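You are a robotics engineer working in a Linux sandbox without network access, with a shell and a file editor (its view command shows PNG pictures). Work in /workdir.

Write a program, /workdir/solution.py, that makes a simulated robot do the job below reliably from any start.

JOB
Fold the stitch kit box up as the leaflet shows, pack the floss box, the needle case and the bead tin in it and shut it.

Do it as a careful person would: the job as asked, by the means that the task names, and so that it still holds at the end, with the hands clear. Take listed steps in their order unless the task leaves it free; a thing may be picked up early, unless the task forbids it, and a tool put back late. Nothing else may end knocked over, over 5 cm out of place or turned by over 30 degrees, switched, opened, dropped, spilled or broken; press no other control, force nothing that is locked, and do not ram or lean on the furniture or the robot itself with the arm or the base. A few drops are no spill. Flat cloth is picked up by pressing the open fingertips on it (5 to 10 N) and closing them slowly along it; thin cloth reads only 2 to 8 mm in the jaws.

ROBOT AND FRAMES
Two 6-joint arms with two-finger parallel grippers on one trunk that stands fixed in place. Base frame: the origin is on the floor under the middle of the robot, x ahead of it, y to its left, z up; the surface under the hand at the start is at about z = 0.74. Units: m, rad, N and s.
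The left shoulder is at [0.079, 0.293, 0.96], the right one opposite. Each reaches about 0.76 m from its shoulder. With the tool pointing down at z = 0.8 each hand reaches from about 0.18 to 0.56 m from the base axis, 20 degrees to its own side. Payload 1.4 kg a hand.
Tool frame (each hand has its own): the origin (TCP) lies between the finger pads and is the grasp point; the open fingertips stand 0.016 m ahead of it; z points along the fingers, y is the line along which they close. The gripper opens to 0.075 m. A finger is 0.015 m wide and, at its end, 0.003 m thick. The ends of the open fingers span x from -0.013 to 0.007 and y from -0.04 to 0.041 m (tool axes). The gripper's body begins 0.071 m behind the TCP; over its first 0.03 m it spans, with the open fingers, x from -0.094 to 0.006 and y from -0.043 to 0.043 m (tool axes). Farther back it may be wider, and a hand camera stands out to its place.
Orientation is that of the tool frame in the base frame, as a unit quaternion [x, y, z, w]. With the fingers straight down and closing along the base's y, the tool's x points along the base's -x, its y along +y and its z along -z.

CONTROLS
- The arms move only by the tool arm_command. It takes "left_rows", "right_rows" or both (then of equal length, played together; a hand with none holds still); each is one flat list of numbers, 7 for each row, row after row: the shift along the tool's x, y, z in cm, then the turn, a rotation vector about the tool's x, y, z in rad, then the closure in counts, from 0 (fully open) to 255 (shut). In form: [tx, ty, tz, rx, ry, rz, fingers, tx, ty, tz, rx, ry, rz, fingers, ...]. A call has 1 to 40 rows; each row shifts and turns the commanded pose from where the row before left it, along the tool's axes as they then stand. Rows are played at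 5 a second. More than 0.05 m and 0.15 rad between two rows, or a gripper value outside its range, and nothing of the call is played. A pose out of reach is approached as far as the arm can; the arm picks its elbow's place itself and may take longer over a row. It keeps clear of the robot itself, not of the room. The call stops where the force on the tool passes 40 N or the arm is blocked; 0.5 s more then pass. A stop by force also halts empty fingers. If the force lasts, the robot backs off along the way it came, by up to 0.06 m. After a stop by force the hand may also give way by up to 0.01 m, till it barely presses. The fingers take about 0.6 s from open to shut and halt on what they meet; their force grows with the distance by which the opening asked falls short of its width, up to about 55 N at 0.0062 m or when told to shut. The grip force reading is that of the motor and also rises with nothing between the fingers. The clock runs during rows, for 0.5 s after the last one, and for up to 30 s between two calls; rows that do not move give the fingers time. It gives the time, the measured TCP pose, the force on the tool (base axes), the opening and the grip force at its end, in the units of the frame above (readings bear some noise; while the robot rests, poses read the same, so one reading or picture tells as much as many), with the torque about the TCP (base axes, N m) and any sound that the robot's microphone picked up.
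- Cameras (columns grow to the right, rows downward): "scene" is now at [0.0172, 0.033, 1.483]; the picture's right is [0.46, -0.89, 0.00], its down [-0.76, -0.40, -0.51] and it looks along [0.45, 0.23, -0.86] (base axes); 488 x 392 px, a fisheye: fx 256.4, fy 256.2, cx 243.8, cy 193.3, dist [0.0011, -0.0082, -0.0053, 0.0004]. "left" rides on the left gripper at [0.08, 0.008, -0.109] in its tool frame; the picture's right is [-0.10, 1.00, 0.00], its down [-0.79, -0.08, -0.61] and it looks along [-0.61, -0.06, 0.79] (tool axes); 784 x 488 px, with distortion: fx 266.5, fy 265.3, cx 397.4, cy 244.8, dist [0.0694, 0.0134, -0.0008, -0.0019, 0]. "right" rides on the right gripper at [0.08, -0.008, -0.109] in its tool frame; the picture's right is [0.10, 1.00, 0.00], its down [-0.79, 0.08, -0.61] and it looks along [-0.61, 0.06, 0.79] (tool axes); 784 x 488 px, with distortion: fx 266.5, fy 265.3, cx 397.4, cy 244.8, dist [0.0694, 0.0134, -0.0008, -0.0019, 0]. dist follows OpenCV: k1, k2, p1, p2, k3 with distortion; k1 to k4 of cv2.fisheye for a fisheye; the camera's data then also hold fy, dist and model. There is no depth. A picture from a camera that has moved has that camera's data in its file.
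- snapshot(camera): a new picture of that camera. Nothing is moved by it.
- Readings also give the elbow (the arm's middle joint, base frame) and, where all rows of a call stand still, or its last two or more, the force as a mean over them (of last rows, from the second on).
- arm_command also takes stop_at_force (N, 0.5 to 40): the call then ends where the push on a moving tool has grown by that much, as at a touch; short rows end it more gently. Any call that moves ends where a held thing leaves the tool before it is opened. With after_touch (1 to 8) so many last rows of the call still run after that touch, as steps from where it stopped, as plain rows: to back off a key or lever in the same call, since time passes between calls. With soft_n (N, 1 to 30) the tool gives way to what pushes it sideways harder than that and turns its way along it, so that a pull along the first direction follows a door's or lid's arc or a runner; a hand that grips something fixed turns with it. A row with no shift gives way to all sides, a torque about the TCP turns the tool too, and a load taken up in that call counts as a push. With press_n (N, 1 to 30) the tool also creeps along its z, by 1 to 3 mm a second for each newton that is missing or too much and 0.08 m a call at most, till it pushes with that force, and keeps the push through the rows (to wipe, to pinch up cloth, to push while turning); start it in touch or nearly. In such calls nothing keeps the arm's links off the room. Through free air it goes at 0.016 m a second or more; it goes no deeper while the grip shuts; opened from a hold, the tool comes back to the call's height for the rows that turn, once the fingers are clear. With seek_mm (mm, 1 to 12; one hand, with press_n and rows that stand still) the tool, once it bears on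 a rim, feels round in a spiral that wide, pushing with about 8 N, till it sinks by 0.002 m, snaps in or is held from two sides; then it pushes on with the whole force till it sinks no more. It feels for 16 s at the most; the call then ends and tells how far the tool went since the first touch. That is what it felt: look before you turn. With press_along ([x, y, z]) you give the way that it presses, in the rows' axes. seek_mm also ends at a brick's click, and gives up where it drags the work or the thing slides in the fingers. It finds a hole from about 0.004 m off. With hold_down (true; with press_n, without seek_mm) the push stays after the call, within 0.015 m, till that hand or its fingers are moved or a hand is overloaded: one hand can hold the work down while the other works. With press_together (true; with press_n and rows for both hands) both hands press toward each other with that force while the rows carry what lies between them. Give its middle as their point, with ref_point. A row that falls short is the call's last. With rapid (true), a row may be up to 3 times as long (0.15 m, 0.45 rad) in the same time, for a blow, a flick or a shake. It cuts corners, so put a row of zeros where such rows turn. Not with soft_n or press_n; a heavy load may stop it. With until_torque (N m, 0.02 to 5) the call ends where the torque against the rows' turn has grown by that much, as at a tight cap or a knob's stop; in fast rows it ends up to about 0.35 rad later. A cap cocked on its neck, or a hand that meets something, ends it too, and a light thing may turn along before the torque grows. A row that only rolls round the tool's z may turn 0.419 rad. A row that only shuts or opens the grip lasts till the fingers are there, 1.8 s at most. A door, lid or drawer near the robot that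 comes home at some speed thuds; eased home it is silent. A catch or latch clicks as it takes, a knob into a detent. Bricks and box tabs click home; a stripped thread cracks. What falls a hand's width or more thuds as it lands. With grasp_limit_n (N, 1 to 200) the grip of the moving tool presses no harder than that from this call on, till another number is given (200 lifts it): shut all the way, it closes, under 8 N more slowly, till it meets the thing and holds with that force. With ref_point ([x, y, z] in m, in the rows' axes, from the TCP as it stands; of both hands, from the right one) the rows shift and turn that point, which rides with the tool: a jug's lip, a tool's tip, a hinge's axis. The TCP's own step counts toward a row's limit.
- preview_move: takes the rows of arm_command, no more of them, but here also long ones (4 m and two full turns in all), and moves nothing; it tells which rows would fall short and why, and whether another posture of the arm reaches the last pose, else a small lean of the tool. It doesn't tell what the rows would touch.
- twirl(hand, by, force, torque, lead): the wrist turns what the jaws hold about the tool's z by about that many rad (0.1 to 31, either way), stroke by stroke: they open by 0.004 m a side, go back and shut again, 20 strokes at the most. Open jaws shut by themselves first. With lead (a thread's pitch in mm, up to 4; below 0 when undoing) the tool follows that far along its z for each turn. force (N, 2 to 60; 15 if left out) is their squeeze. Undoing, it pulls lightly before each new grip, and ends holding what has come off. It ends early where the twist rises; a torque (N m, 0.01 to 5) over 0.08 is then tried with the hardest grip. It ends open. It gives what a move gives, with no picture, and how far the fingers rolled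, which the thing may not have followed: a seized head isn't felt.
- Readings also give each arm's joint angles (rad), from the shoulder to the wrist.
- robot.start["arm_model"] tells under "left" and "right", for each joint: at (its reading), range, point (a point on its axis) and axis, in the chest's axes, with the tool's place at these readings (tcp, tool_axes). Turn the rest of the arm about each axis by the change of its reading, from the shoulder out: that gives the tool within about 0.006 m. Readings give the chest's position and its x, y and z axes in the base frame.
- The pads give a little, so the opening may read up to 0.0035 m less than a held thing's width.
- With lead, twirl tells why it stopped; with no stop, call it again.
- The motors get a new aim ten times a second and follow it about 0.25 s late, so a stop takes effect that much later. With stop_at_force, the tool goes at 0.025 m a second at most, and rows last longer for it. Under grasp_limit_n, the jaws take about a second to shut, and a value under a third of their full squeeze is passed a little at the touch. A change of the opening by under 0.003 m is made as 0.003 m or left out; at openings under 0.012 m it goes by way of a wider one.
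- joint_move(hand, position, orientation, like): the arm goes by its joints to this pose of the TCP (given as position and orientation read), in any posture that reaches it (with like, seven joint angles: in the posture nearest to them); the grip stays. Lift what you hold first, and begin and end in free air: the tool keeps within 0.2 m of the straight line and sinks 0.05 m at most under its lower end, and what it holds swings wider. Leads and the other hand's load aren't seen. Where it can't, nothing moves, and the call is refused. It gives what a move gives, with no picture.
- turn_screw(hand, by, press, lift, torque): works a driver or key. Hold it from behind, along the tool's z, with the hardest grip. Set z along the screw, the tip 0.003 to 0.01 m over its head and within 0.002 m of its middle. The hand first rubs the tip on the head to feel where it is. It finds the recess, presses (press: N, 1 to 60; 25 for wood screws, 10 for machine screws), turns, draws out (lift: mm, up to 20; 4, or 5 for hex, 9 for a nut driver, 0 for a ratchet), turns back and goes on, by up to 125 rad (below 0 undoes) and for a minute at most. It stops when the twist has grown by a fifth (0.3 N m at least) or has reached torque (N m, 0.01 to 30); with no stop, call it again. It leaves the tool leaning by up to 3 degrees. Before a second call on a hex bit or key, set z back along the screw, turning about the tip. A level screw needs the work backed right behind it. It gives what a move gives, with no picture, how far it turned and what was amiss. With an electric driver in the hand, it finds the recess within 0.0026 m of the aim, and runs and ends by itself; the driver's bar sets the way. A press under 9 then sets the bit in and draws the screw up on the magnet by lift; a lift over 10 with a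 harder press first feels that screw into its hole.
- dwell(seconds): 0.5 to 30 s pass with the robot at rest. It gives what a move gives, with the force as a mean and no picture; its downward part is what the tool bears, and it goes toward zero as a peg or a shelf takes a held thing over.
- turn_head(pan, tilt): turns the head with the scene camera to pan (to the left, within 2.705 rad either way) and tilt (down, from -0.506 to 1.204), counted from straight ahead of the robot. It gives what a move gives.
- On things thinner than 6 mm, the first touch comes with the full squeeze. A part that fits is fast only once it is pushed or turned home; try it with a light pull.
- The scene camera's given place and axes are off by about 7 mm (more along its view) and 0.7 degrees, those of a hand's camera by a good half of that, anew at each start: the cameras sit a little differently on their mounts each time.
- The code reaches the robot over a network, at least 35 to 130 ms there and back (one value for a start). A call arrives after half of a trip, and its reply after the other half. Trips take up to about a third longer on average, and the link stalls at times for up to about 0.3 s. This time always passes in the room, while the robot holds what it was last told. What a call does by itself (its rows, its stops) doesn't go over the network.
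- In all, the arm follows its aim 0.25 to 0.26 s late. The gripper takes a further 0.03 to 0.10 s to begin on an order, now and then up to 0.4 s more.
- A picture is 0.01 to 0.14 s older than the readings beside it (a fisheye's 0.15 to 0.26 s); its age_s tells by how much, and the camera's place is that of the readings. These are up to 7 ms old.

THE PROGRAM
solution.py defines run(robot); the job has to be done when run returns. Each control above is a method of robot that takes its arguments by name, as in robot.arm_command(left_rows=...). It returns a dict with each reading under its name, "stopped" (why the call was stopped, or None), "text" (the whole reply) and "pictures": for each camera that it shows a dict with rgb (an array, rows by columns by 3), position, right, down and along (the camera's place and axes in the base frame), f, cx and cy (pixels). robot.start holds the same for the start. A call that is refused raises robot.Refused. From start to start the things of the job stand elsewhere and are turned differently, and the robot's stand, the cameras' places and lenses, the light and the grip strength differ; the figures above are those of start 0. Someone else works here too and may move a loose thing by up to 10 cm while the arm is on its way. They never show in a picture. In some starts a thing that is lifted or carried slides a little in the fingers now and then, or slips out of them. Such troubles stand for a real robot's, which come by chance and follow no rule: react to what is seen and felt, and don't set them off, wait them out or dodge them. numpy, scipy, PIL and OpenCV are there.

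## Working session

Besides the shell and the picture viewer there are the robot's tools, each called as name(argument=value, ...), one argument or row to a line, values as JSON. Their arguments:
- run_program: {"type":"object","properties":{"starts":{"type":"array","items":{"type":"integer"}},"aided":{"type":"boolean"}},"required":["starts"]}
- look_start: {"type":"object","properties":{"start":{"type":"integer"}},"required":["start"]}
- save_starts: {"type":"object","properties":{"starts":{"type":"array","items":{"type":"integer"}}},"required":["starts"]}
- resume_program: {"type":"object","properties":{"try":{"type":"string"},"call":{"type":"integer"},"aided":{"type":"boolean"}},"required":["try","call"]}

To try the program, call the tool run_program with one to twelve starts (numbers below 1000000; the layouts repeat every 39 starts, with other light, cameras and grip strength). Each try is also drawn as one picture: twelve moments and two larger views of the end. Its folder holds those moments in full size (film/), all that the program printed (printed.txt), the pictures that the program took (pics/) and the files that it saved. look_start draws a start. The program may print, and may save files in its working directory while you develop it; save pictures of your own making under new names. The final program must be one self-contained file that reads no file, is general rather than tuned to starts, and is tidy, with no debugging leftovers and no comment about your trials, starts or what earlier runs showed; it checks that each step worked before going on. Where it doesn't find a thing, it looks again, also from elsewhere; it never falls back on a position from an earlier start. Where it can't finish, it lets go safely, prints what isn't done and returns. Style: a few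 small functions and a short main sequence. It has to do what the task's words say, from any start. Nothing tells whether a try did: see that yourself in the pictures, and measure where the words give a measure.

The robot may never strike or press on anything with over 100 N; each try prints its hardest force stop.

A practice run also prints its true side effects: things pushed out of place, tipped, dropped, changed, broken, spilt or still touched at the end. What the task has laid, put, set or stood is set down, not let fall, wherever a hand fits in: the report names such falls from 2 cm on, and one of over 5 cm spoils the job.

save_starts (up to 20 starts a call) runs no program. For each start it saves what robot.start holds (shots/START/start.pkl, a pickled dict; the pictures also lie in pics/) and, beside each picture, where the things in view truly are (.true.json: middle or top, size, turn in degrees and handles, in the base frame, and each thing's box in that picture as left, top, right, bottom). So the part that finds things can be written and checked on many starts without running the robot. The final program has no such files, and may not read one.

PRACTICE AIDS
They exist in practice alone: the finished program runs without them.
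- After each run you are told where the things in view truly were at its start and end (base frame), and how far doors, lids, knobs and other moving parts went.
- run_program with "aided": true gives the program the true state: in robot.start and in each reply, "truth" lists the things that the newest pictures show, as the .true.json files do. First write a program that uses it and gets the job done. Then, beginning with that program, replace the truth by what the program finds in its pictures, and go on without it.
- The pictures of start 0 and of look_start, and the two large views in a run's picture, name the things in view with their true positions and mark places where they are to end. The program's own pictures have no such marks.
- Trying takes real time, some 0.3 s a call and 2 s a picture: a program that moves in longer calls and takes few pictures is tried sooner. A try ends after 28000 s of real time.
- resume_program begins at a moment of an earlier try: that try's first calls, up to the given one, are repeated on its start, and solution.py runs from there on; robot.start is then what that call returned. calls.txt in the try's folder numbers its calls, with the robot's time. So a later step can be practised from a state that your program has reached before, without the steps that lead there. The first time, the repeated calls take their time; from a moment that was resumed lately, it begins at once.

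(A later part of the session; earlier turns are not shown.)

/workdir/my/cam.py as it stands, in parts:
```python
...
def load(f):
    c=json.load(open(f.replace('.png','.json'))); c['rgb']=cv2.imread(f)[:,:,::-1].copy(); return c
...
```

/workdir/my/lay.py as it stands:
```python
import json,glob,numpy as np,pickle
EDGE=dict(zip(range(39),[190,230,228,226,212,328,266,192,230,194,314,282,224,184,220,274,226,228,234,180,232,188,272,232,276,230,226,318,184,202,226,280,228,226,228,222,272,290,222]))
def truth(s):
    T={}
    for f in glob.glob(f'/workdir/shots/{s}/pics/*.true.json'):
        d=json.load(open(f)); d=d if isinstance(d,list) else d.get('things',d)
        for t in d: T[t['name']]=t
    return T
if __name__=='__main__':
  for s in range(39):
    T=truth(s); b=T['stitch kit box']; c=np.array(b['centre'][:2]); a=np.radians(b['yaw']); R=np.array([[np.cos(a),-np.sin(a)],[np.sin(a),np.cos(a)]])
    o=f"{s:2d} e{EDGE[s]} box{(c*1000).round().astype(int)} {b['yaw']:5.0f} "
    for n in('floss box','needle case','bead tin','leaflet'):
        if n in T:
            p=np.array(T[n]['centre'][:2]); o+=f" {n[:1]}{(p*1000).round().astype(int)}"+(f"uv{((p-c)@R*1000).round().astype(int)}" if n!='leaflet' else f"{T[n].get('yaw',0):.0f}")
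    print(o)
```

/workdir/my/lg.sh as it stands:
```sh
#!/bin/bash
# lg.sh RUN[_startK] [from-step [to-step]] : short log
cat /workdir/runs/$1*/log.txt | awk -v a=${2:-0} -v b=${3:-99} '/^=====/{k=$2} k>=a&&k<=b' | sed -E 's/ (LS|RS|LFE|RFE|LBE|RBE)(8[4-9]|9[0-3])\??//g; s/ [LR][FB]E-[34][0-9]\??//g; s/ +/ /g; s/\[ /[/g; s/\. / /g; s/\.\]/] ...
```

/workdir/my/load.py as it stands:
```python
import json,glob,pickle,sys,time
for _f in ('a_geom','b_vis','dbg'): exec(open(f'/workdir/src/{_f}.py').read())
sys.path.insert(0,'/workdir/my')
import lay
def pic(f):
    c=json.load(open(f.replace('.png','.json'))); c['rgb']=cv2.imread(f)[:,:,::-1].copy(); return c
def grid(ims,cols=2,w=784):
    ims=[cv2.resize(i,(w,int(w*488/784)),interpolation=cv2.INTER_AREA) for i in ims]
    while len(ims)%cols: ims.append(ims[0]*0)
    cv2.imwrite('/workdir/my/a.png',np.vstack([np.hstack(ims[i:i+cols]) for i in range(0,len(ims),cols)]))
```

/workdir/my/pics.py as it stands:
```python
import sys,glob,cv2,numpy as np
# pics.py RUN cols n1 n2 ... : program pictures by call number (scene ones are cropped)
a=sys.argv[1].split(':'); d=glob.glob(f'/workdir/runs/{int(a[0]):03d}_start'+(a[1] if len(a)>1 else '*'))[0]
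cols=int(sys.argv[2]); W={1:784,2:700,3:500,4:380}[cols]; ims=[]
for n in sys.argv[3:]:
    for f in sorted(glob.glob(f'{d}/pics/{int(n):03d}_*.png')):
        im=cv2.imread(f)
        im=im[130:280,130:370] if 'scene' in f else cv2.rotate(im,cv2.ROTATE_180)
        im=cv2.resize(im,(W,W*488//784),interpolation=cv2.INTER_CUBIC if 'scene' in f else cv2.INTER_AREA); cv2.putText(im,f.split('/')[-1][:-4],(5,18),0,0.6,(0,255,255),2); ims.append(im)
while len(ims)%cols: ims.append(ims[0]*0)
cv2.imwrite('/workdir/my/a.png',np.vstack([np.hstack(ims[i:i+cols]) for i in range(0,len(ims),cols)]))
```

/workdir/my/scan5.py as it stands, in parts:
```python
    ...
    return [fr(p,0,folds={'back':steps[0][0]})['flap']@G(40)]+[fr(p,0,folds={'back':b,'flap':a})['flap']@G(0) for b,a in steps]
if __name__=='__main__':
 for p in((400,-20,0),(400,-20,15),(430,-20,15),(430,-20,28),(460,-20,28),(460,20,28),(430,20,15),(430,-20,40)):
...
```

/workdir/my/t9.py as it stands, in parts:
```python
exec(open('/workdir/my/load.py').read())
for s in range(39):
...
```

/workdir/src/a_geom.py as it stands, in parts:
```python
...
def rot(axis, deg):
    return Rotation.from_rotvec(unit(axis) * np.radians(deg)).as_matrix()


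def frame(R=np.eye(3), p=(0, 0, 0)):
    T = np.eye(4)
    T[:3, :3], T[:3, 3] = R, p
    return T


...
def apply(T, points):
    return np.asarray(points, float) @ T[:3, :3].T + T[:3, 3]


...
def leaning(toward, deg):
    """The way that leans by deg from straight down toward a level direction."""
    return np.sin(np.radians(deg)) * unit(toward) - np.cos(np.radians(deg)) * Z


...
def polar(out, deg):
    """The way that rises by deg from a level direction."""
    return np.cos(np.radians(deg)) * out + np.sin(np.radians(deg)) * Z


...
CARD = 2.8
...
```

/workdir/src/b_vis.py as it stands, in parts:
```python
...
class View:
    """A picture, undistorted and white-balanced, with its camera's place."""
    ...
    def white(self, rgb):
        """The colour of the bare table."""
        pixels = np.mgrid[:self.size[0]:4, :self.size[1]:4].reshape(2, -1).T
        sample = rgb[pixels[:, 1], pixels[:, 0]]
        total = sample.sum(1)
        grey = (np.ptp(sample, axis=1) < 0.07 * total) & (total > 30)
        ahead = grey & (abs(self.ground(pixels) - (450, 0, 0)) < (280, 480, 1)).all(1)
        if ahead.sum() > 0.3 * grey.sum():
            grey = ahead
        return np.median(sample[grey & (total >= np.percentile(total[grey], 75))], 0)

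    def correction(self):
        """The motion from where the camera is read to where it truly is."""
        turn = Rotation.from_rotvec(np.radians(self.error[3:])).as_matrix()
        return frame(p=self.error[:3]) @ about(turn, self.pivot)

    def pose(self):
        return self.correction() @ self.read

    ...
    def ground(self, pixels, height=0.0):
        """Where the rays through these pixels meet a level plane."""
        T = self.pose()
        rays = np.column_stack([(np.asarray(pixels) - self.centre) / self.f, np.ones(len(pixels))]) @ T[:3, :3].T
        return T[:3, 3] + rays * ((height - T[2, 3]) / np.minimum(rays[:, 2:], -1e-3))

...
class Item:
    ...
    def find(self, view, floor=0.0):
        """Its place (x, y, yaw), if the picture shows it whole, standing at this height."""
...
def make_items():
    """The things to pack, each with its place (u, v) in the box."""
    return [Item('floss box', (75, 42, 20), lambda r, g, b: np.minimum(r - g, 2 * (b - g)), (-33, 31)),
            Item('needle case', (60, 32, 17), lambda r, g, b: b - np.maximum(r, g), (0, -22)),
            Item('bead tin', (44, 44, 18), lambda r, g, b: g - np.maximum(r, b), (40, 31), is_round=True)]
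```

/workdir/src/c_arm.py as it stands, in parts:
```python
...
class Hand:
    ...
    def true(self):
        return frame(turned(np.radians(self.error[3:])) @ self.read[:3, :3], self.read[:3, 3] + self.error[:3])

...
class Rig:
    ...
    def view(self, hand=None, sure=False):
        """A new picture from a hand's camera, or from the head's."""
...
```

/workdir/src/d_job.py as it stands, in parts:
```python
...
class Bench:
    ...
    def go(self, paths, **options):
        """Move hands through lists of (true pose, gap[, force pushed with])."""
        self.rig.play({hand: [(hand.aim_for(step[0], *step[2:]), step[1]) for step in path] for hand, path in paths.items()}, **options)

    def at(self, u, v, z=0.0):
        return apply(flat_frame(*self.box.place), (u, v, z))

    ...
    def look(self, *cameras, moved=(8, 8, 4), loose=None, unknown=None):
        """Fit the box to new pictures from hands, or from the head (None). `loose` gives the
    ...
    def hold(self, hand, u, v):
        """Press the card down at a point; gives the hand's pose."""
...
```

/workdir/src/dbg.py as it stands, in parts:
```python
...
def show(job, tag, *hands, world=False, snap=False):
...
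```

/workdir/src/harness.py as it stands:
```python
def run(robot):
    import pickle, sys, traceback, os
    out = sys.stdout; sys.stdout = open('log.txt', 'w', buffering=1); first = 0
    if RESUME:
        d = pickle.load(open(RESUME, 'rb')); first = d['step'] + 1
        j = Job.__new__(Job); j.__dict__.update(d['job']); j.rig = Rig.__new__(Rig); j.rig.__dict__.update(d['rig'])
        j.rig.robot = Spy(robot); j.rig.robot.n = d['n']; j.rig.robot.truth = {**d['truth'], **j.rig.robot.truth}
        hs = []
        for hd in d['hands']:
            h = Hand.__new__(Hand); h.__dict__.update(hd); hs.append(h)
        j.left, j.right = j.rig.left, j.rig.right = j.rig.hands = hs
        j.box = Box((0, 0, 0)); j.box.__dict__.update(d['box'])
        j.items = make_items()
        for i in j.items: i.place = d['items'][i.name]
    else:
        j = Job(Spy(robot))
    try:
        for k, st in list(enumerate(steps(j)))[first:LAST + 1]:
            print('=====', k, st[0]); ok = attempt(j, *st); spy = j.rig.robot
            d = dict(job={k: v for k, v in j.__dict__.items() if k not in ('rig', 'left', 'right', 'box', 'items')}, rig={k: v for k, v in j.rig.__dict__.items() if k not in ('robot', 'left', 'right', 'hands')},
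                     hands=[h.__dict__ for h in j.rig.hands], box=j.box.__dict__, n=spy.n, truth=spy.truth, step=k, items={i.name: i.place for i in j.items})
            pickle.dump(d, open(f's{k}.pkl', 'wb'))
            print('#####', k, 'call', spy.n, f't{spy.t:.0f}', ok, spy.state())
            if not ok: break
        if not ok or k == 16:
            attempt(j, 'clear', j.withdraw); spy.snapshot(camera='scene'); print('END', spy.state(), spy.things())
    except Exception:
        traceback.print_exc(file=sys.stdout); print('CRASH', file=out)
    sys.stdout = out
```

```bash
cd /workdir; my/lg.sh 054_start19 2 5; grep -h -E "^ *[0-9]+ (in|up) " runs/0{4,5}*/log.txt | sed -E 's/ +/ /g' | cut -c1-170 | sort -u | head -40
```

```text
===== 2 fold up the left side
 32 look n109 [432.7 46.7 -0.3] l[0 -3 5 -1 -3 0] | box[433 48 1] -1
 33 dragged t58 l[88.3 109.4 5.8] F[-3 5 -7] r[-95.5 -126.7 3.2] F[3 -4 -2] | box[382 3 1] 82
 35 look n322 [382.3 1.7 82.1] share 0.75 | box[382 3 1] 82
 38 look n121 [382.6 3.1 82.1] l[0 -3 4 -2 -2 0] | box[382 3 1] 82
 41 look n104 [381.5 2.6 82.2] r[2 0 1 0 -1 -3] | box[382 3 1] 82
 42 in t70 r[-120.3 -2.8 3.1] F[15 -5 -4] w21 l[18 0.6 1.8] F[-7 0 -19] | box[382 3 1] 82
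 43 up t74 r[-103.9 -3 39.6] F[13 -2 -6] w21 l[18.1 0.5 1.8] F[-9 0 -21] | box[382 3 1] 82 LS50
 50 over t88 r[-52.7 -1.8 18.9] F[7 -2 -13] | box[382 3 1] 82 LS148
 56 look n524 [380.4 1.9 82.2] l[-1 -5 3 -2 -2 0] r[1 0 0 1 1 -2] | box[382 3 1] 82 LFE-25 LBE-25
##### 2 call 56 t98 True box[382 3 1] 82 LFE-25 LBE-25
===== 3 fold up the right side
 59 look n111 [381.1 2.1 83 ] r[0 0 2 1 0 -3] | box[382 3 1] 82 LFE-25 LBE-25
 62 look n86 [381.2 2.8 82.6] l[-1 -4 0 -2 -3 0] | box[382 3 1] 82 LFE-25 LBE-25
 63 in t110 l[119.7 1 3.7] F[-9 3 -2] w21 r[-14.6 3 1.9] F[8 0 -19] | box[382 3 1] 82 LFE-25 LBE-25
 64 up t115 l[102.8 1 40.5] F[-12 0 -5] w21 r[-14.7 2.9 1.9] F[8 -1 -19] | box[382 3 1] 82 LFE-25 LBE-25 RS50
 71 over t129 l[54.4 4.5 18 ] F[-7 -1 -14] | box[382 3 1] 82 LFE-25 LBE-25 RS148
 77 look n527 [380.8 2.1 82.2] RS94 r[-1 0 2 1 0 -4] l[0 -4 1 -1 -3 0] | box[382 3 1] 82 LFE-25 LBE-25
##### 3 call 77 t139 True box[382 3 1] 82 LFE-25 LBE-25
===== 4 fold in the right front ear
 80 look n100 [381.6 5.1 82.3] l[-1 -5 3 -2 -2 0] | box[382 3 1] 82 LFE-25 LBE-25
 81 gripped t149 l[88 3.1 20.4] F[0 0 0] w2 | box[382 8 2] 82 LFE-25 LBE-25
 82 slid t154 l[85.3 3 20.4] F[3 -2 -5] w2 | box[394 59 1] 1 LFE-25 LBE-25
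 85 look n432 [393.7 56.9 0.7] l[-1 -6 4 -2 -3 -1] | box[394 59 2] 1 LFE-25? LBE-25
 87 look n122 [394.4 58.1 0.7] l[-2 -5 3 -2 -3 0] | box[394 59 2] 1 LFE-25? LBE-25
 88 gripped t162 l[83.9 49.4 24.2] F[-2 1 0] w2 | box[396 59 2] 0 LFE-25? LBE-25 RBE-23
 90 look n111 [393.5 58 0.8] r[0 0 -2 2 1 -3] | box[396 59 2] 0 LFE-25? LBE-25 RBE-23
 91 ear t170 r[63.4 -39.7 36.3] F[5 4 -1] | box[395 60 2] 0 LFE-25 LBE-25? RFE151 RBE-22
 95 look n511 [394.9 58.6 0.2] r[1 3 2 2 1 -3] | box[395 60 1] 0 LFE-25 LBE-25? RBE-22
##### 4 call 96 t178 True box[395 60 1] 0 LFE-25 LBE-25?
===== 5 fold in the left front ear
 98 look n114 [394.3 60.8 -0.1] l[-1 -6 4 -2 -3 0] | box[395 60 1] 0 LFE-25 LBE-25
 99 gripped t184 l[-86.9 52.9 24.4] F[0 0 0] w2 | box[391 58 2] -1 LFE-25 LBE-10
101 look n169 [393.2 58.9 0.5] r[2 4 -3 1 -1 -2] m0.04 | box[391 58 2] -1 LFE-25 LBE-10
102 ear t191 r[-62.4 -44.8 30.8] F[2 3 -1] | box[396 60 2] 0 LFE150 LBE-8
106 look n474 [394.6 59.1 0 ] r[-3 4 -2 0 -2 -4] | box[395 60 2] 0 LBE-8
##### 5 call 107 t199 True box[395 60 2] 0 LBE-18
 35 in t61 r[-120.1 -1.7 3.4] F[13 -4 -2] w21 l[17.2 1.6 1.9] F[ -8 -2 -19] | box[381. 5. 1.] 83 t0
 36 up t66 r[-107.4 -2.2 36.6] F[15 -1 -3] w21 l[16.2 1.5 1.9] F[ -7 -3 -20] | box[381. 6. 1.] 83 t0 LS44
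 42 in t70 r[-120.3 -2.8 3.1] F[15 -5 -4] w21 l[18. 0.6 1.8] F[ -7 0 -19] | box[382. 3. 1.] 82 t0
 43 up t74 r[-103.9 -3. 39.6] F[13 -2 -6] w21 l[18.1 0.5 1.8] F[ -9 0 -21] | box[382. 3. 1.] 82 t0 LS50
 60 in t101 r[-121.3 1.1 3.4] F[12 -1 -4] w21 l[20.2 0.8 0.3] F[ -7 0 -20] | box[378. 12. 1.] 94 t0 FL-1?
 61 up t106 r[-49.2 -4. 49.8] F[ 2 -2 1] w20 l[20. 0.8 0.3] F[ -6 0 -18] | box[378. 12. 1.] 94 t0 FL-1?
 63 in t110 l[119.7 1. 3.7] F[-9 3 -2] w21 r[-14.6 3. 1.9] F[ 8 0 -19] | box[382. 3. 1.] 82 t0 LS90 LFE-25 LBE-25
 64 up t115 l[102.8 1. 40.5] F[-12 0 -5] w21 r[-14.7 2.9 1.9] F[ 8 -1 -19] | box[382. 3. 1.] 82 t0 LS90 LFE-25 LBE-25 RS50
 81 in t145 r[-119.5 1.6 3.2] F[12 -2 -5] w21 l[16.4 0.1 3.3] F[ -6 1 -20] | box[378. 12. 1.] 94 t0 FL-1?
 82 up t149 r[-47.8 -4.1 48.8] F[ 1 -1 -1] w20 l[17.2 0.1 3.3] F[ -7 0 -20] | box[378. 11. 1.] 94 t0 FL-1?
102 in t189 r[-118.5 1.4 3.3] F[10 1 -4] w21 l[19. 1.2 3.8] F[ -7 -2 -20] | box[378. 11. 1.] 94 t0 FL-1?
102 up t185 r[ 0. -77.7 45.6] F[ 5 4 -3] w58 | box[388. 62. 1.] -1 t0 FW88.1 WT34.1 IW2.4 LS86 LFE89 LBE-34 RS86 RFE89 RBE-40
102 up t185 r[ 0.6 -77.6 45. ] F[-1 3 -1] w58 | box[388. 62. 1.] -1 t0 FW88.5 WT34.1 IW2.4 LS86 LFE89 LBE-34 RS86 RFE89 RBE-40
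103 up t193 r[-47.2 -2.6 48.6] F[ 1 -1 0] w20 l[18.7 1.1 3.8] F[ -7 -1 -20] | box[378. 11. 1.] 94 t0 FL-1?
111 up t200 r[ 0.8 -69.6 16.4] F[-2 -2 1] w16 | box[388. 62. 1.] 0 t0 FW89.4 WT70.2 IW104.5 LS90 LFE90 LBE-34 RS90 RFE90 RBE-40
114 in t211 r[ 3.2 -156.1 4. ] F[ 1 12 -4] w21 l[-3.8 22.3 1.3] F[ 1 -6 -20] | box[395. 60. 1.] 0 t0 LS89 LFE85 LBE-18 RS90 RFE86 RBE-30
115 up t216 r[ 3.9 -103.3 61.4] F[ 1 3 -1] w20 l[-3.8 22.1 1.4] F[ 2 -6 -20] | box[395. 60. 1.] 0 t0 FW4.0 WT78.3 IW13.8 LS89 LFE85 LBE-18 RS90 RFE86 RBE-30
123 in t232 r[-118.2 3.5 3.7] F[12 -4 -3] w22 l[21.1 2. 3.5] F[ -5 4 -19] | box[378. 11. 1.] 94 t0 FL-1?
123 up t219 r[ 0.7 -71.7 24.2] F[-4 -3 1] w16 | box[388. 63. 1.] 0 t0 FW89.6 WT70.1 IW106.3 LS90 LFE90 LBE-34 RS90 RFE90 RBE-40
124 up t236 r[-48.9 -1. 49.3] F[ 1 -2 2] w20 l[20.9 2.2 3.4] F[ -6 1 -19] | box[378. 11. 1.] 94 t0 FL-1?
178 up t315 l[ -3.7 77.2 177.4] F[ 7 -8 0] w2 r[-19. -69.4 14. ] F[-1 1 -3] w9 | box[423. -26. 1.] 20 t0 BW75 LID17
188 up t379 l[ -5.5 86.6 158.5] F[ 7 -9 0] w2 r[-17. -69.2 24.6] F[ 0 1 -4] w9 | box[421. -19. 6.] 21 t3 FW90.5 WT85.9 IW94.7 BW-1? LID76 FL-4 LS89 LFE90 LBE80 RS90 RFE90
```

```bash
cd /workdir; python3 my/pics.py 54:9 2 22 13; cp my/a.png my/b.png; python3 my/pics.py 54:29 2 56 59 69 70
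```

```text
(no output)
```

View /workdir/my/b.png

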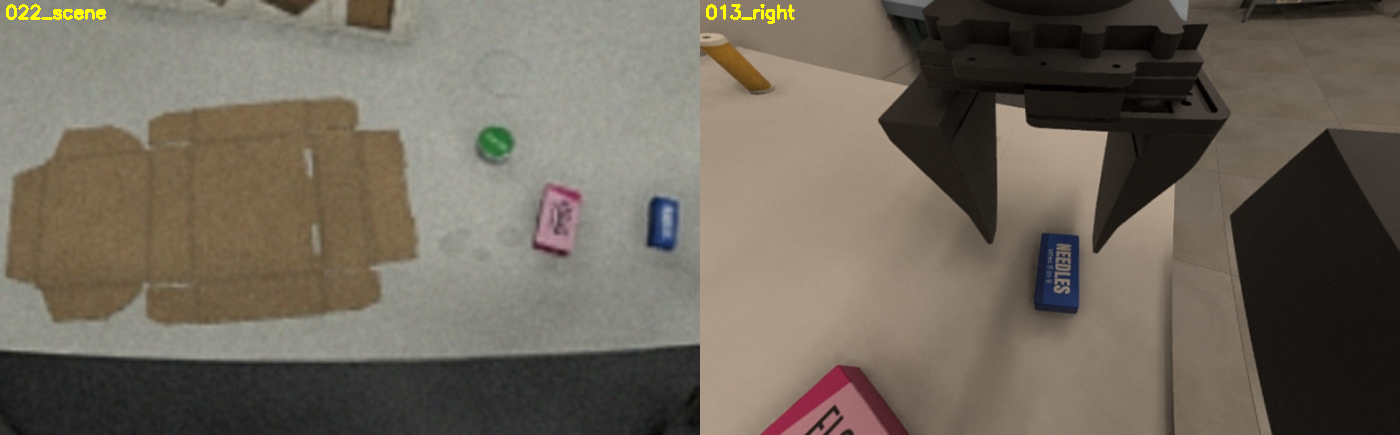

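View /workdir/my/a.png

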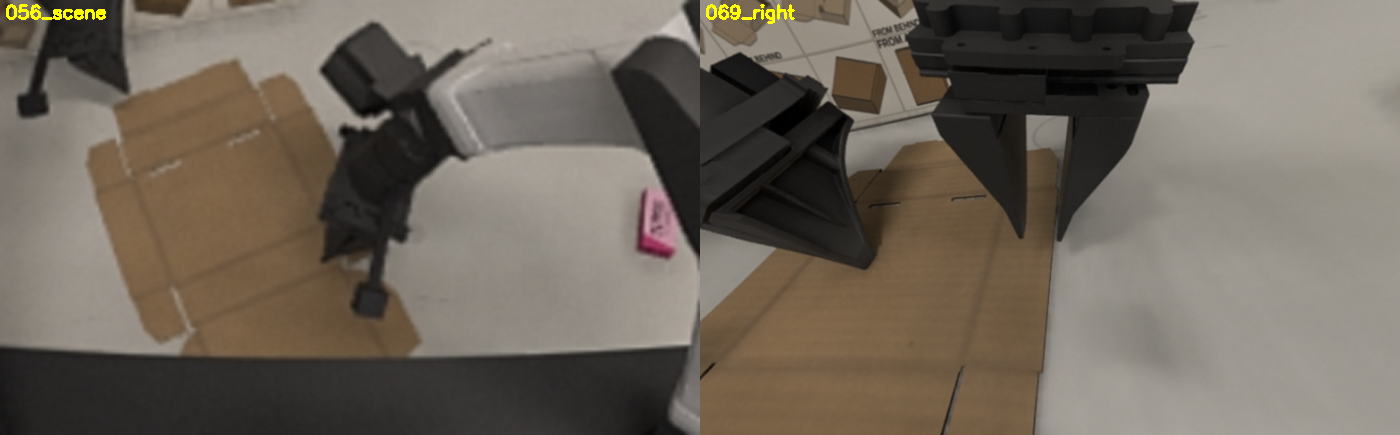

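```bash
cd /workdir; sed -n 55,66p runs/054_start29/calls.txt | cut -c1-200; tail -3 runs/054_start29/calls.txt | cut -c1-200; ls runs/054_start9/pics | head -40 | tr '\n' ' '; sed -n 12,26p runs/054_start9/calls.txt | cut -c1-120; cat runs/054_start29/printed.txt | head
```

```text
55 93.7 s arm_command
56 93.8 s snapshot
57 96.8 s arm_command
58 97.8 s arm_command
59 97.8 s snapshot
60 101.3 s arm_command
61 105.5 s arm_command
62 108.0 s arm_command
63 109.6 s arm_command
64 115.6 s arm_command
65 122.1 s dwell
66 123.9 s arm_command
135 263.0 s arm_command
136 264.6 s arm_command
137 264.6 s snapshot
000_left.json 000_left.png 000_right.json 000_right.png 000_scene.json 000_scene.png 003_scene.json 003_scene.png 005_left.json 005_left.png 006_right.json 006_right.png 007_scene.json 007_scene.png 008_left.json 008_left.png 009_right.json 009_right.png 011_scene.json 011_scene.png 013_right.json 013_right.png 022_scene.json 022_scene.png 024_right.json 024_right.png 029_scene.json 029_scene.png 031_scene.json 031_scene.png 033_right.json 033_right.png 038_scene.json 038_scene.png 040_scene.json 040_scene.png 042_right.json 042_right.png 047_scene.json 047_scene.png 12 13.7 s arm_command
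13 13.8 s snapshot
14 19.2 s arm_command
15 20.5 s arm_command
16 23.1 s arm_command
17 24.9 s arm_command
18 27.6 s arm_command
19 29.2 s arm_command
20 29.4 s snapshot
21 32.5 s arm_command
22 32.6 s snapshot
23 35.0 s arm_command
24 37.3 s arm_command
25 39.1 s arm_command
26 39.3 s snapshot
```

```bash
cd /workdir; cat > my/pics.py <<'E'
import sys,glob,cv2,numpy as np
# pics.py RUN cols n1 n2 ... : program pictures by call number (scene ones are cropped)
def files(run):
    a=run.split(':'); d=glob.glob(f'/workdir/runs/{int(a[0]):03d}_start'+(a[1] if len(a)>1 else '*'))[0]
    calls=[int(l.split()[0]) for l in open(d+'/calls.txt') if 'snapshot' in l]
    fs=[f for f in sorted(glob.glob(d+'/pics/*.png')) if '/000_' not in f]
    return dict(zip(calls[::-1],fs[::-1]))
if __name__=='__main__':
    F=files(sys.argv[1]); cols=int(sys.argv[2]); W={1:784,2:700,3:500,4:380}[cols]; ims=[]
    for n in sys.argv[3:]:
        f=F[int(n)]; im=cv2.imread(f)
        im=im[110:280,110:382] if 'scene' in f else cv2.rotate(im,cv2.ROTATE_180)
        im=cv2.resize(im,(W,W*488//784),interpolation=cv2.INTER_CUBIC if 'scene' in f else cv2.INTER_AREA); cv2.putText(im,n+' '+f.split('_')[-1][:-4],(5,18),0,0.6,(0,255,255),2); ims.append(im)
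    while len(ims)%cols: ims.append(ims[0]*0)
    cv2.imwrite('/workdir/my/a.png',np.vstack([np.hstack(ims[i:i+cols]) for i in range(0,len(ims),cols)]))
E
python3 my/pics.py 54:9 2 22 30
cat > my/r.sh <<'E'
#!/bin/bash
# r.sh RUN_startK/sN|None LAST [SNAP [FIRST [EXP]]]
cd /workdir; R=None; [ "$1" != None ] && R="'/workdir/$(ls runs/$1.pkl)'"
(cat src/[a-g]_*.py src/dbg.py; echo "RESUME=$R; LAST=${2:-16}; SNAP=${3:-1}; FIRST=${4:-None}"; cat src/harness.py $5) > solution.py; python3 -m pyflakes solution.py 2>/dev/null; python3 -c "import ast;ast.parse(open('solution.py').read())"
E
sed -i "s/first = d\['step'\] + 1/first = d['step'] + 1 if FIRST is None else FIRST/" src/harness.py
```

```text
(no output)
```

View /workdir/my/a.png

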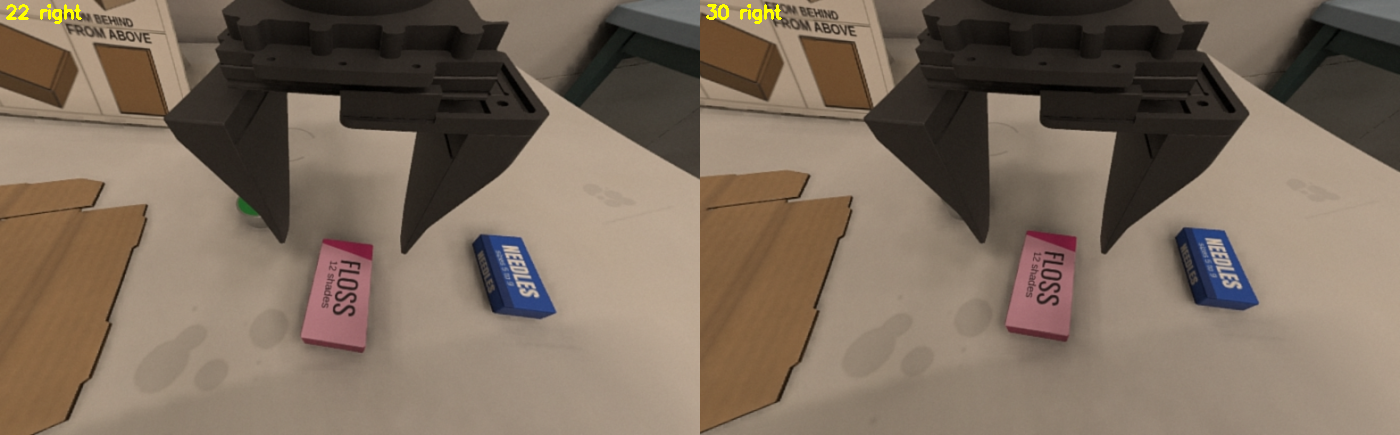

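```bash
cd /workdir; cat my/ti.py; cat > my/t10.py <<'E'
exec(open('/workdir/my/load.py').read())
from pics import files
F=files('54:9'); v=View(pic(F[22])); it=make_items()[0]
c=it.colour(*cv2.split(v.rgb)); thr=0.11*v.light+0.025
m=(c>thr)
print(it.find(v))
ys,xs=np.nonzero(m); y0,y1,x0,x1=ys.min()-20,ys.max()+20,xs.min()-20,xs.max()+20
a=np.clip(v.rgb[:,:,::-1]*200,0,255).astype(np.uint8); b=np.dstack([np.clip(c/thr*100,0,255).astype(np.uint8)]*3); b[m,2]=255
cv2.imwrite('/workdir/my/a.png',np.hstack([a,b]))
E
python3 my/t10.py
```

```text
exec(open('my/load.py').read())
res={}
t0=time.time()
for s in range(39):
    T=lay.truth(s); o=f'{s:2d}'
    for cam in('scene','right'):
        v=View(pic(f'shots/{s}/pics/000_{cam}.png'))
        for it in make_items():
            it.misfit=(0,0,0); p=it.find(v); t=T.get(it.name)
            if p is None: o+=f' | -- {it.misfit[0]:.1f}'; continue
            if t is None: o+=' | ??'; continue
            e=p[:2]-np.array(t['centre'][:2])*1000; dy=0 if it.round else wrap(2*(p[2]-t['yaw']))/2
            o+=f' | {e[0]:.0f},{e[1]:.0f},{dy:.0f} {it.misfit[0]:.1f}'; res.setdefault((cam,it.name),[]).append(it.misfit)
        o+='  #'
    print(o)
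for k,v in res.items(): print(k,len(v),np.mean(v,0),np.std(v,0))
print(time.time()-t0)
None
```

View /workdir/my/a.png

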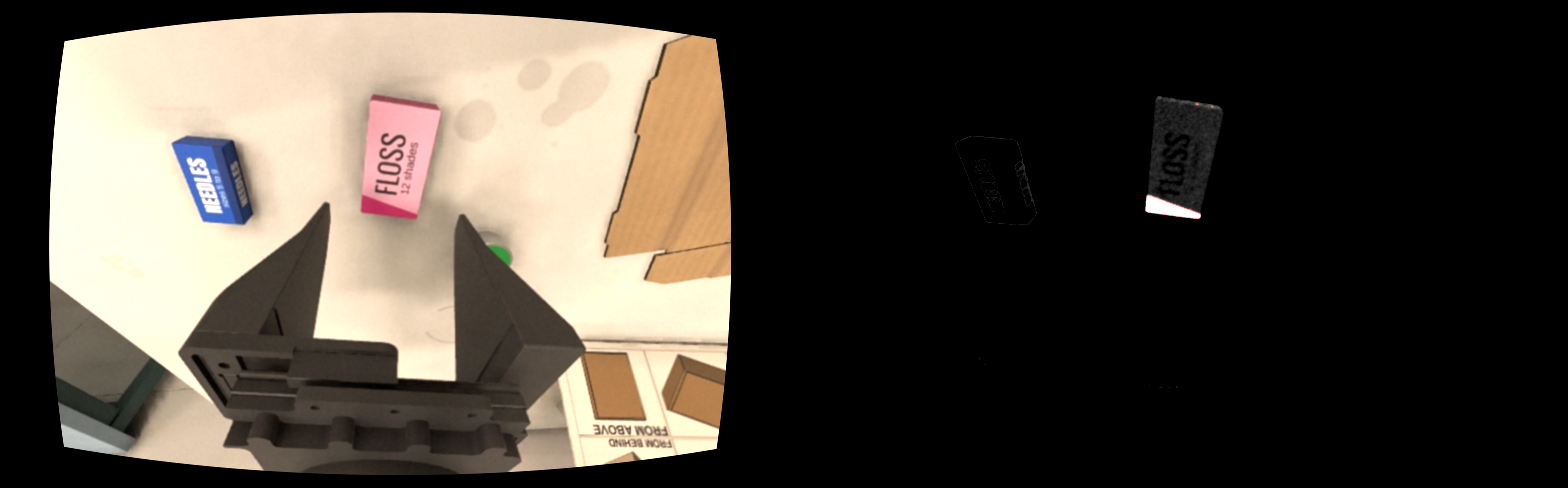

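```bash
cd /workdir; cat > my/t11.py <<'E'
exec(open('/workdir/my/load.py').read())
R=[]
for s in sorted(glob.glob('shots/*')):
    for cam in('scene','left','right'):
        p=pic(f'{s}/pics/000_{cam}.png'); a=cv2.GaussianBlur(p['rgb'].astype(np.float32),(0,0),1.5)[::4,::4].reshape(-1,3); t=a.sum(1); sat=np.ptp(a,axis=1)/(t+1)
        g=(sat<0.14)&(t>30); w=np.median(a[g&(t>=np.percentile(t[g],80))],0)
        n=a/w; l=n.mean(1); card=((n[:,0]-n[:,2])/(l+.03)>0.4)&(n[:,1]>n[:,2]*1.15)&(l>0.3)
        c=np.median(a[card],0) if card.sum()>50 else w*np.nan
        R.append((np.ptp(w)/w.sum(),(w[0]-w[2])/w.sum(),np.ptp(c)/c.sum(),c.sum()/w.sum(),w.mean()))
R=np.array(R); np.set_printoptions(precision=3); print(len(R)); print(np.nanpercentile(R,[0,2,10,50,90,98,100],axis=0))
E
python3 my/t11.py; python3 -c "
import cv2;print(cv2.imread('/workdir/runs/054_start9/pics/024_right.png')[60:100,200:260].mean((0,1))[::-1], cv2.imread('/workdir/runs/054_start9/pics/000_right.png')[60:100,200:260].mean((0,1))[::-1])"
```

```text
117
[[  0.001  -0.039   0.113   0.472 106.965]
 [  0.002  -0.026   0.121   0.486 125.051]
 [  0.007  -0.013   0.137   0.516 138.064]
 [  0.016   0.012   0.16    0.548 158.217]
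 [  0.038   0.038   0.188   0.599 195.955]
 [  0.063   0.063   0.21    0.63  208.253]
 [  0.079   0.079   0.23    0.681 237.078]]
[156.68       140.64125    124.54541667] [164.57708333 147.76916667 130.40166667]
```

```bash
cd /workdir; python3 - <<'E'
import re
p='src/b_vis.py'; s=open(p).read()
a=s.index("        sample = rgb[pixels[:, 1], pixels[:, 0]]\n"); b=s.index("    def correction")
s=s[:a]+'''        sample, white = rgb[pixels[:, 1], pixels[:, 0]], np.ones(3)
        ahead = (abs(self.ground(pixels) - (450, 0, 0)) < (280, 480, 1)).all(1)
        total = sample.sum(1)
        for tint in (0.11, 0.05):
            grey = (np.ptp(sample / white, axis=1) < tint * (sample / white).sum(1)) & (total > 30)
            if (grey & ahead).sum() > 0.3 * grey.sum():
                grey &= ahead
            white = np.median(sample[grey & (total >= np.percentile(total[grey], 75))], 0)
        return white

'''+s[b:]
open(p,'w').write(s)
E
python3 my/t10.py; grep -h -B1 "blocked" runs/*/log.txt runs/*/printed.txt 2>/dev/null | grep -v Setback | sed -E 's/ +/ /g' | cut -c1-150 | uniq | head -40; python3 - <<'E'
import pickle,numpy as np
d=pickle.load(open('/workdir/shots/0/start.pkl','rb')); print(np.round(d['arm_model']['right']['range'],2))
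E
```

```text
[ 341.8 -243.8  -22.1]
130 down26 t235 r[ -1.9 -75. 17.2] F[ 0 -1 -30] w9 | box[388. 64. 2.] -1 t1 FW89.9 WT71.1 IW109.0 LS90 LFE90 LBE-34 RS90 RFE90 RBE-40
 >>131 stopped in row 7 (right hand): the arm was blocked; the commanded pose is now the measured one
--
127 gap14 t244 r[ 0.4 -65.9 7.6] F[-2 -1 0] w15 | box[395. 60. 1.] 0 t0 FW89.5 WT70.1 IW105.8 LS90 LFE90 LBE-18 RS90 RFE90 RBE-30
 >>128 stopped in row 33 (right hand): the arm was blocked (hand on something outside); the commanded pose is now the measured one
--
 31 hover [698.4 34.6 78.9] lean 51 | f[ 519 -343 10]-7 n[690 23 8]82 b[ 392 -342 9]-21
 >>32 stopped in row 20 (right hand): the arm was blocked (hand on something outside); the commanded pose is now the measured one
--
 40 hover [694.3 31.1 78.7] lean 50 | f[ 519 -343 10]-7 n[686 22 8]82 b[ 392 -342 9]-21
 >>41 stopped in row 20 (right hand): the arm was blocked; the commanded pose is now the measured one
--
 49 hover [693.3 30.9 78.2] lean 50 | f[ 519 -343 10]-7 n[685 21 8]82 b[ 392 -342 9]-21
 >>50 stopped in row 20 (right hand): the arm was blocked (hand on something outside); the commanded pose is now the measured one
--
 58 hover [692.1 30.6 78.1] lean 50 | f[ 519 -343 10]-7 n[684 21 8]82 b[ 392 -342 9]-21
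 >>59 stopped in row 20 (right hand): the arm was blocked (hand on something outside); the commanded pose is now the measured one
[[-2.58  3.02]
 [-1.54  2.06]
 [ 0.    0.  ]
 [ 0.03  3.05]
 [-1.54  1.54]
 [ 0.03  3.11]
 [-2.06  2.06]]
```

```bash
cd /workdir; cat > my/xa.py <<'E'

def exp(self):
    s = -1; name, (hand, holder) = ('side', s), self.rig.hands[::s]
    self.go({hand: [(pose(self.at(s * 160, 0, 80), leaning(-Y * hand.side, 12)), 0)]}, speed=40)
    held = self.hold(holder, -s * 15, 0)
    length, lifting, gap = 47.9, 6.5, 20
    for lean, push in ((12, 10), (22, 10), (12, 16)):
        def finger(point):
            T = pose(point, leaning(-out, lean), out * np.sign(out[1]))
            return frame(p=-T[:3, 1] * np.sign(out[1]) * gap / 2) @ T
        hinge, out = self.hinge(name)
        self.go({hand: [(finger(hinge + (length + 14) * out + 30 * Z), gap)]}, speed=40)
        self.look(hand)
        hinge, out = self.hinge(name)
        edge = hinge + length * out - CARD / 2 * Z
        def sh(t):
            show(self, t, hand); print('      lean', np.degrees(np.arcsin(hand.true()[:3, 2] @ -out)).round(1), np.degrees(np.arcsin(hand.true()[2, 0])).round(1))
        self.go({hand: [(finger(edge + 11 * out + 8 * Z), gap), (finger(edge + 10 * out), gap, -3 * Z), (finger(edge), gap, -3 * Z - push * out)],
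                 holder: [(held, 0, -18 * Z)] * 2 + [(held, 0, -18 * Z + 0.6 * push * out)]}, speed=9)
        sh('in'); self.rig.view(hand)
        for a in (2, 5, 9, 13):
            self.go({hand: [(finger(hinge + length * polar(out, a)), gap, min(lifting, a / 2) * polar(out, a + 90) - push * polar(out, a))]}, speed=3)
            self.rig.view(hand); sh(f'a{a}')
        self.go({hand: [(finger(edge + 20 * out + 38 * Z), gap)], holder: [(held, 0, -18 * Z)]}, speed=15)
def steps(job): return [('exp', lambda: exp(job))]
E
my/r.sh 054_start29/s2 0 0 0 my/xa.py
```

```text
(no output)
```

resume_program(
  try="054_start29",
  call=133,
  aided=true,
)

```text
start 29: the program ran to its end; ended at 301 s after 43 calls; force stops 0; side effects: hw box is still touched; picture: runs/055_start29/film.png
truly, at the start (base frame, m): stitch kit box middle [0.35, 0.064, 0.741], turned -142.0 degrees; floss box middle [0.269, -0.297, 0.75], turned 59.0 degrees; stitch kit box inside top [0.351, 0.063, 0.743], turned -142.0 degrees; needle case middle [0.456, -0.246, 0.748], turned 178.0 degrees; bead tin middle [0.281, -0.165, 0.749], turned 53.0 degrees; stitch kit box right side middle [0.263, -0.004, 0.741], turned to 0.0 degrees (shut 90.0, open 0.0); stitch kit box right front ear middle [0.203, 0.073, 0.741], turned to -0.0 degrees (shut 90.0, open 0.0); stitch kit box right back ear middle [0.321, -0.079, 0.741], turned to 0.0 degrees (shut 90.0, open 0.0); stitch kit box front wall middle [0.291, 0.14, 0.741], turned to -0.0 degrees (shut 90.0, open 0.0); stitch kit box right lid wing middle [0.387, -0.147, 0.741], turned to 0.0 degrees (shut 90.0, open 0.0); stitch kit box wall top middle [0.274, 0.161, 0.741], turned to -0.0 degrees (shut 90.0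, open 0.0); stitch kit box back wall middle [0.409, -0.011, 0.741], turned to -0.0 degrees (shut 90.0, open 0.0); stitch kit box inner wall middle [0.258, 0.183, 0.741], turned to 0.0 degrees (shut 90.0, open 0.0); stitch kit box left side middle [0.437, 0.132, 0.741], turned to 0.0 degrees (shut 90.0, open 0.0); stitch kit box left front ear middle [0.377, 0.209, 0.741], turned to -0.0 degrees (shut 90.0, open 0.0); stitch kit box lid middle [0.465, -0.083, 0.741], turned to 0.0 degrees (shut 90.0, open 0.0)
truly, at the end (base frame, m): stitch kit box middle [0.381, -0.005, 0.741], turned 94.0 degrees; floss box middle [0.332, -0.375, 0.75], turned -15.0 degrees; stitch kit box inside top [0.379, -0.005, 0.743], turned 94.0 degrees; needle case middle [0.509, -0.369, 0.748], turned 172.0 degrees; bead tin middle [0.421, -0.445, 0.749], turned 0.0 degrees; stitch kit box left side middle [0.388, -0.115, 0.742], turned to 0.3 degrees (shut 90.0, open 0.0); stitch kit box right side middle [0.373, 0.105, 0.742], turned to 0.2 degrees (shut 90.0, open 0.0); stitch kit box front wall middle [0.476, 0.001, 0.741], turned to -0.0 degrees (shut 90.0, open 0.0); stitch kit box back wall middle [0.285, -0.011, 0.741], turned to 0.0 degrees (shut 90.0, open 0.0); stitch kit box left back ear middle [0.293, -0.122, 0.742], turned to 0.2 degrees (shut 90.0, open 0.0); stitch kit box left front ear middle [0.485, -0.109, 0.742], turned to 0.1 degrees (shut 90.0, open 0.0); stitch kit box wall top middle [0.504, 0.003, 0.742], turned to -0.0 degrees (shut 90.0, open 0.0); stitch kit box right front ear middle [0.471, 0.112, 0.742], turned to 0.1 degrees (shut 90.0, open 0.0); stitch kit box right back ear middle [0.278, 0.099, 0.742], turned to 0.2 degrees (shut 90.0, open 0.0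); stitch kit box inner wall middle [0.531, 0.005, 0.742], turned to 0.0 degrees (shut 90.0, open 0.0); stitch kit box left lid wing middle [0.199, -0.117, 0.742], turned to 0.3 degrees (shut 90.0, open 0.0)
truly, parts that move: stitch kit box right side turns from 90 (shut) to 0 (open) degrees: 0 at the start, 0 to 0.2 on the way, 0.2 at the end; stitch kit box right front ear turns from 90 (shut) to 0 (open) degrees: -0 at the start, -0 to 0.1 on the way, 0.1 at the end; stitch kit box right back ear turns from 90 (shut) to 0 (open) degrees: 0 at the start, 0 to 0.2 on the way, 0.2 at the end; stitch kit box front wall turns from 90 (shut) to 0 (open) degrees: -0 at the start, -0 to 0.3 on the way, -0 at the end; stitch kit box right lid wing turns from 90 (shut) to 0 (open) degrees: 0 at the start, 0 to 0.1 on the way, 0.1 at the end; stitch kit box wall top turns from 90 (shut) to 0 (open) degrees: -0 at the start, -0.1 to -0 on the way, -0 at the end; stitch kit box back wall turns from 90 (shut) to 0 (open) degrees: -0 at the start, -0 to 0.1 on the way, 0 at the end; stitch kit box inner wall turns from 90 (shut) to 0 (open) degrees: 0 at the start, 0 to 0.1 on the way, 0 at the end
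```

```bash
cd /workdir; my/lg.sh 055; grep -o '"name": "stitch kit box[^}]*' shots/29/pics/000_scene.true.json | head -2; python3 - <<'E'
import json
for s in (0,5,19,29,9,21):
    t=json.load(open(f'/workdir/shots/{s}/pics/000_scene.true.json')); t=t if isinstance(t,list) else t.get('things',t)
    print(s,[(x['name'],x.get('size')) for x in t if x['name'] in('stitch kit box','floss box','stitch kit box left side')])
E
```

```text
===== 0 exp
136 look n96 [378 12.3 94.3] l[-2 2 4 -3 -1 1] | box[378 11 1] 94 FL-1?
139 look n73 [376.7 11.4 94.4] r[3 6 -1 0 -3 -1] | box[378 11 1] 94 FL-1?
140 in t267 r[-119.1 4.2 3.3] F[12 -7 -5] w21 | box[378 11 1] 94 FL-1?
 lean 14.0 0.1
143 a2 t269 r[-118.7 3.8 5.8] F[10 0 2] w21 | box[378 11 1] 94 FL-1? LS2
 lean 13.7 0.1
145 a5 t270 r[-118.1 4.2 10.2] F[12 -5 1] w21 | box[378 11 1] 94 FL-1? LS8
 lean 13.8 0.1
147 a9 t271 r[-117.4 3.9 15.1] F[10 3 2] w21 | box[378 11 1] 94 FL-1? LS13
 lean 13.8 0.2
149 a13 t273 r[-57.5 -2.8 45 ] F[0 4 1] w20 | box[378 11 1] 94 FL-1?
 lean 26.5 -1.9
152 look n82 [376.2 10 94 ] r[2 6 -1 -1 -3 -1] | box[378 11 1] 94 FL-1?
153 in t279 r[-119.4 8 6.2] F[12 1 -6] w21 | box[378 11 1] 94 FL-1?
 lean 24.6 0.2
156 a2 t281 r[-119.2 7.8 8.8] F[10 2 2] w21 | box[378 11 1] 94 FL-1? LS3
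 lean 24.0 0.1
158 a5 t282 r[-119 7.7 12.5] F[11 -2 3] w21 | box[378 11 1] 94 FL-1? LS7
 lean 24.0 0.2
160 a9 t284 r[-81.3 12.8 31.1] F[-1 -1 2] w20 | box[378 11 1] 94 FL-1?
 lean 31.6 0.7
162 a13 t285 r[-67 3.5 49.4] F[0 0 1] w20 | box[378 10 1] 94 FL-1?
 lean 35.6 -0.6
165 look n72 [375.6 9.4 94.2] r[2 5 0 0 -3 -1] | box[378 10 1] 94 FL-1?
166 in t293 r[-117.3 6.7 5.7] F[18 -5 -2] w22 | box[378 10 1] 94 FL-1?
 lean 15.0 0.3
169 a2 t294 r[-117.3 6.8 6.2] F[14 4 0] w22 | box[378 10 1] 94 FL-1?
 lean 14.3 0.2
171 a5 t296 r[-117.1 6.6 8.3] F[16 0 2] w22 | box[378 10 1] 94 FL-1? LS3
 lean 14.3 0.1
173 a9 t297 r[-116.4 7 14.8] F[17 0 0] w22 | box[378 10 1] 94 FL-1? LS11
 lean 14.4 0.1
175 a13 t298 r[-19.3 6.1 54.3] F[-1 -1 0] w20 | box[381 -4 1] 94 FL-1?
 lean 31.6 -2.3
##### 0 call 176 t301 True box[381 -5 1] 94 FL-1?
"name": "stitch kit box", "centre": [0.35, 0.064, 0.741], "size": [0.173, 0.143, 0.003], "yaw": -142.0, "tilt": 0, "foot_top_z": [0.74, 0.743], "box": [165, 170, 235, 225]
"name": "stitch kit box inside", "top": [0.351, 0.063, 0.743], "size": [0.146, 0.106], "yaw": -142.0
0 [('stitch kit box', [0.173, 0.143, 0.003]), ('floss box', [0.075, 0.042, 0.02]), ('stitch kit box left side', None)]
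5 [('stitch kit box', [0.173, 0.143, 0.003]), ('floss box', [0.075, 0.042, 0.02]), ('stitch kit box left side', None)]
19 [('stitch kit box', [0.173, 0.143, 0.003]), ('floss box', [0.075, 0.042, 0.02]), ('stitch kit box left side', None)]
29 [('stitch kit box', [0.173, 0.143, 0.003]), ('floss box', [0.075, 0.042, 0.02]), ('stitch kit box left side', None)]
9 [('stitch kit box', [0.173, 0.143, 0.003]), ('floss box', [0.075, 0.042, 0.02]), ('stitch kit box left side', None)]
21 [('stitch kit box', [0.173, 0.143, 0.003]), ('floss box', [0.075, 0.042, 0.02]), ('stitch kit box left side', None)]
```

```bash
cd /workdir; cat > my/xa.py <<'E'

def exp(self):
    s = -1; name, (hand, holder) = ('side', s), self.rig.hands[::s]
    self.go({hand: [(pose(self.at(s * 160, 0, 80), leaning(-Y * hand.side, 12)), 0)]}, speed=40)
    held = self.hold(holder, -s * 25, 0)
    length, lifting = 47.9, 6.5
    hinge, out = self.hinge(name)
    self.go({hand: [(pose(hinge + 50 * out + 30 * Z, leaning(-out, 8), -out), 40)]}, speed=40)
    self.look(hand)
    hinge, out = self.hinge(name)
    edge = hinge + length * out - CARD / 2 * Z
    for gap, lean, pitch, yaw, down, push in ((20, 12, 0, 0, 6, 10), (60, 4, 0, 0, 6, 10), (60, 4, 6, 10, 6, 10), (60, 4, -6, -10, 6, 10), (60, 4, 6, -10, 6, 10), (60, 4, 0, 0, 6, 16)):
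        def finger(point):
            T = pose(point, leaning(-out, lean), out * np.sign(out[1]))
            T = T @ frame(rot(Z, yaw) @ rot(Y, pitch))
            return frame(p=-T[:3, 1] * np.sign(out[1]) * gap / 2) @ T
        def corner():
            T = hand.true(); c = [apply(T, (x, np.sign(out[1]) * hand.width / 2, 0)) for x in (-10, 6)]
            return np.array([[(p - hinge) @ out, p[2]] for p in c])
        def sh(t):
            self.rig.view(hand); a = self.rig.robot.truth['stitch kit box left side']['now']; c = corner()
            print(f'{t} t{self.rig.robot.t:.1f}', c[0], c[1], f'LS{a:.1f} rel{c[:, 1].mean() - 47.9 * np.sin(np.radians(a)):.1f} lean{np.degrees(np.arcsin(hand.true()[:3, 2] @ -out)):.0f} F', (-hand.force).round())
        print('---', gap, lean, pitch, yaw, down, push)
        self.go({hand: [(finger(edge + 14 * out + 30 * Z), gap)]}, speed=40)
        self.go({hand: [(finger(edge + 11 * out + 8 * Z), gap), (finger(edge + 10 * out), gap, -down * Z), (finger(edge), gap, -down * Z - push * out)],
                 holder: [(held, 0, -18 * Z)] * 2 + [(held, 0, -18 * Z + 0.6 * push * out)]}, speed=9)
        sh('in')
        for a in (3, 6, 8, 8, 8, 8, 8):
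            self.go({hand: [(finger(hinge + length * polar(out, a)), gap, min(lifting, a / 2) * polar(out, a + 90) - push * polar(out, a))]}, speed=8, wait=6 * (a == 8))
            sh(f'a{a}')
            if corner()[:, 0].mean() < 35: break
        self.go({hand: [(finger(edge + 20 * out + 38 * Z), gap)], holder: [(held, 0, -18 * Z)]}, speed=15)
def steps(job): return [('exp', lambda: exp(job))]
E
my/r.sh 054_start29/s2 0 0 0 my/xa.py
```

```text
(no output)
```

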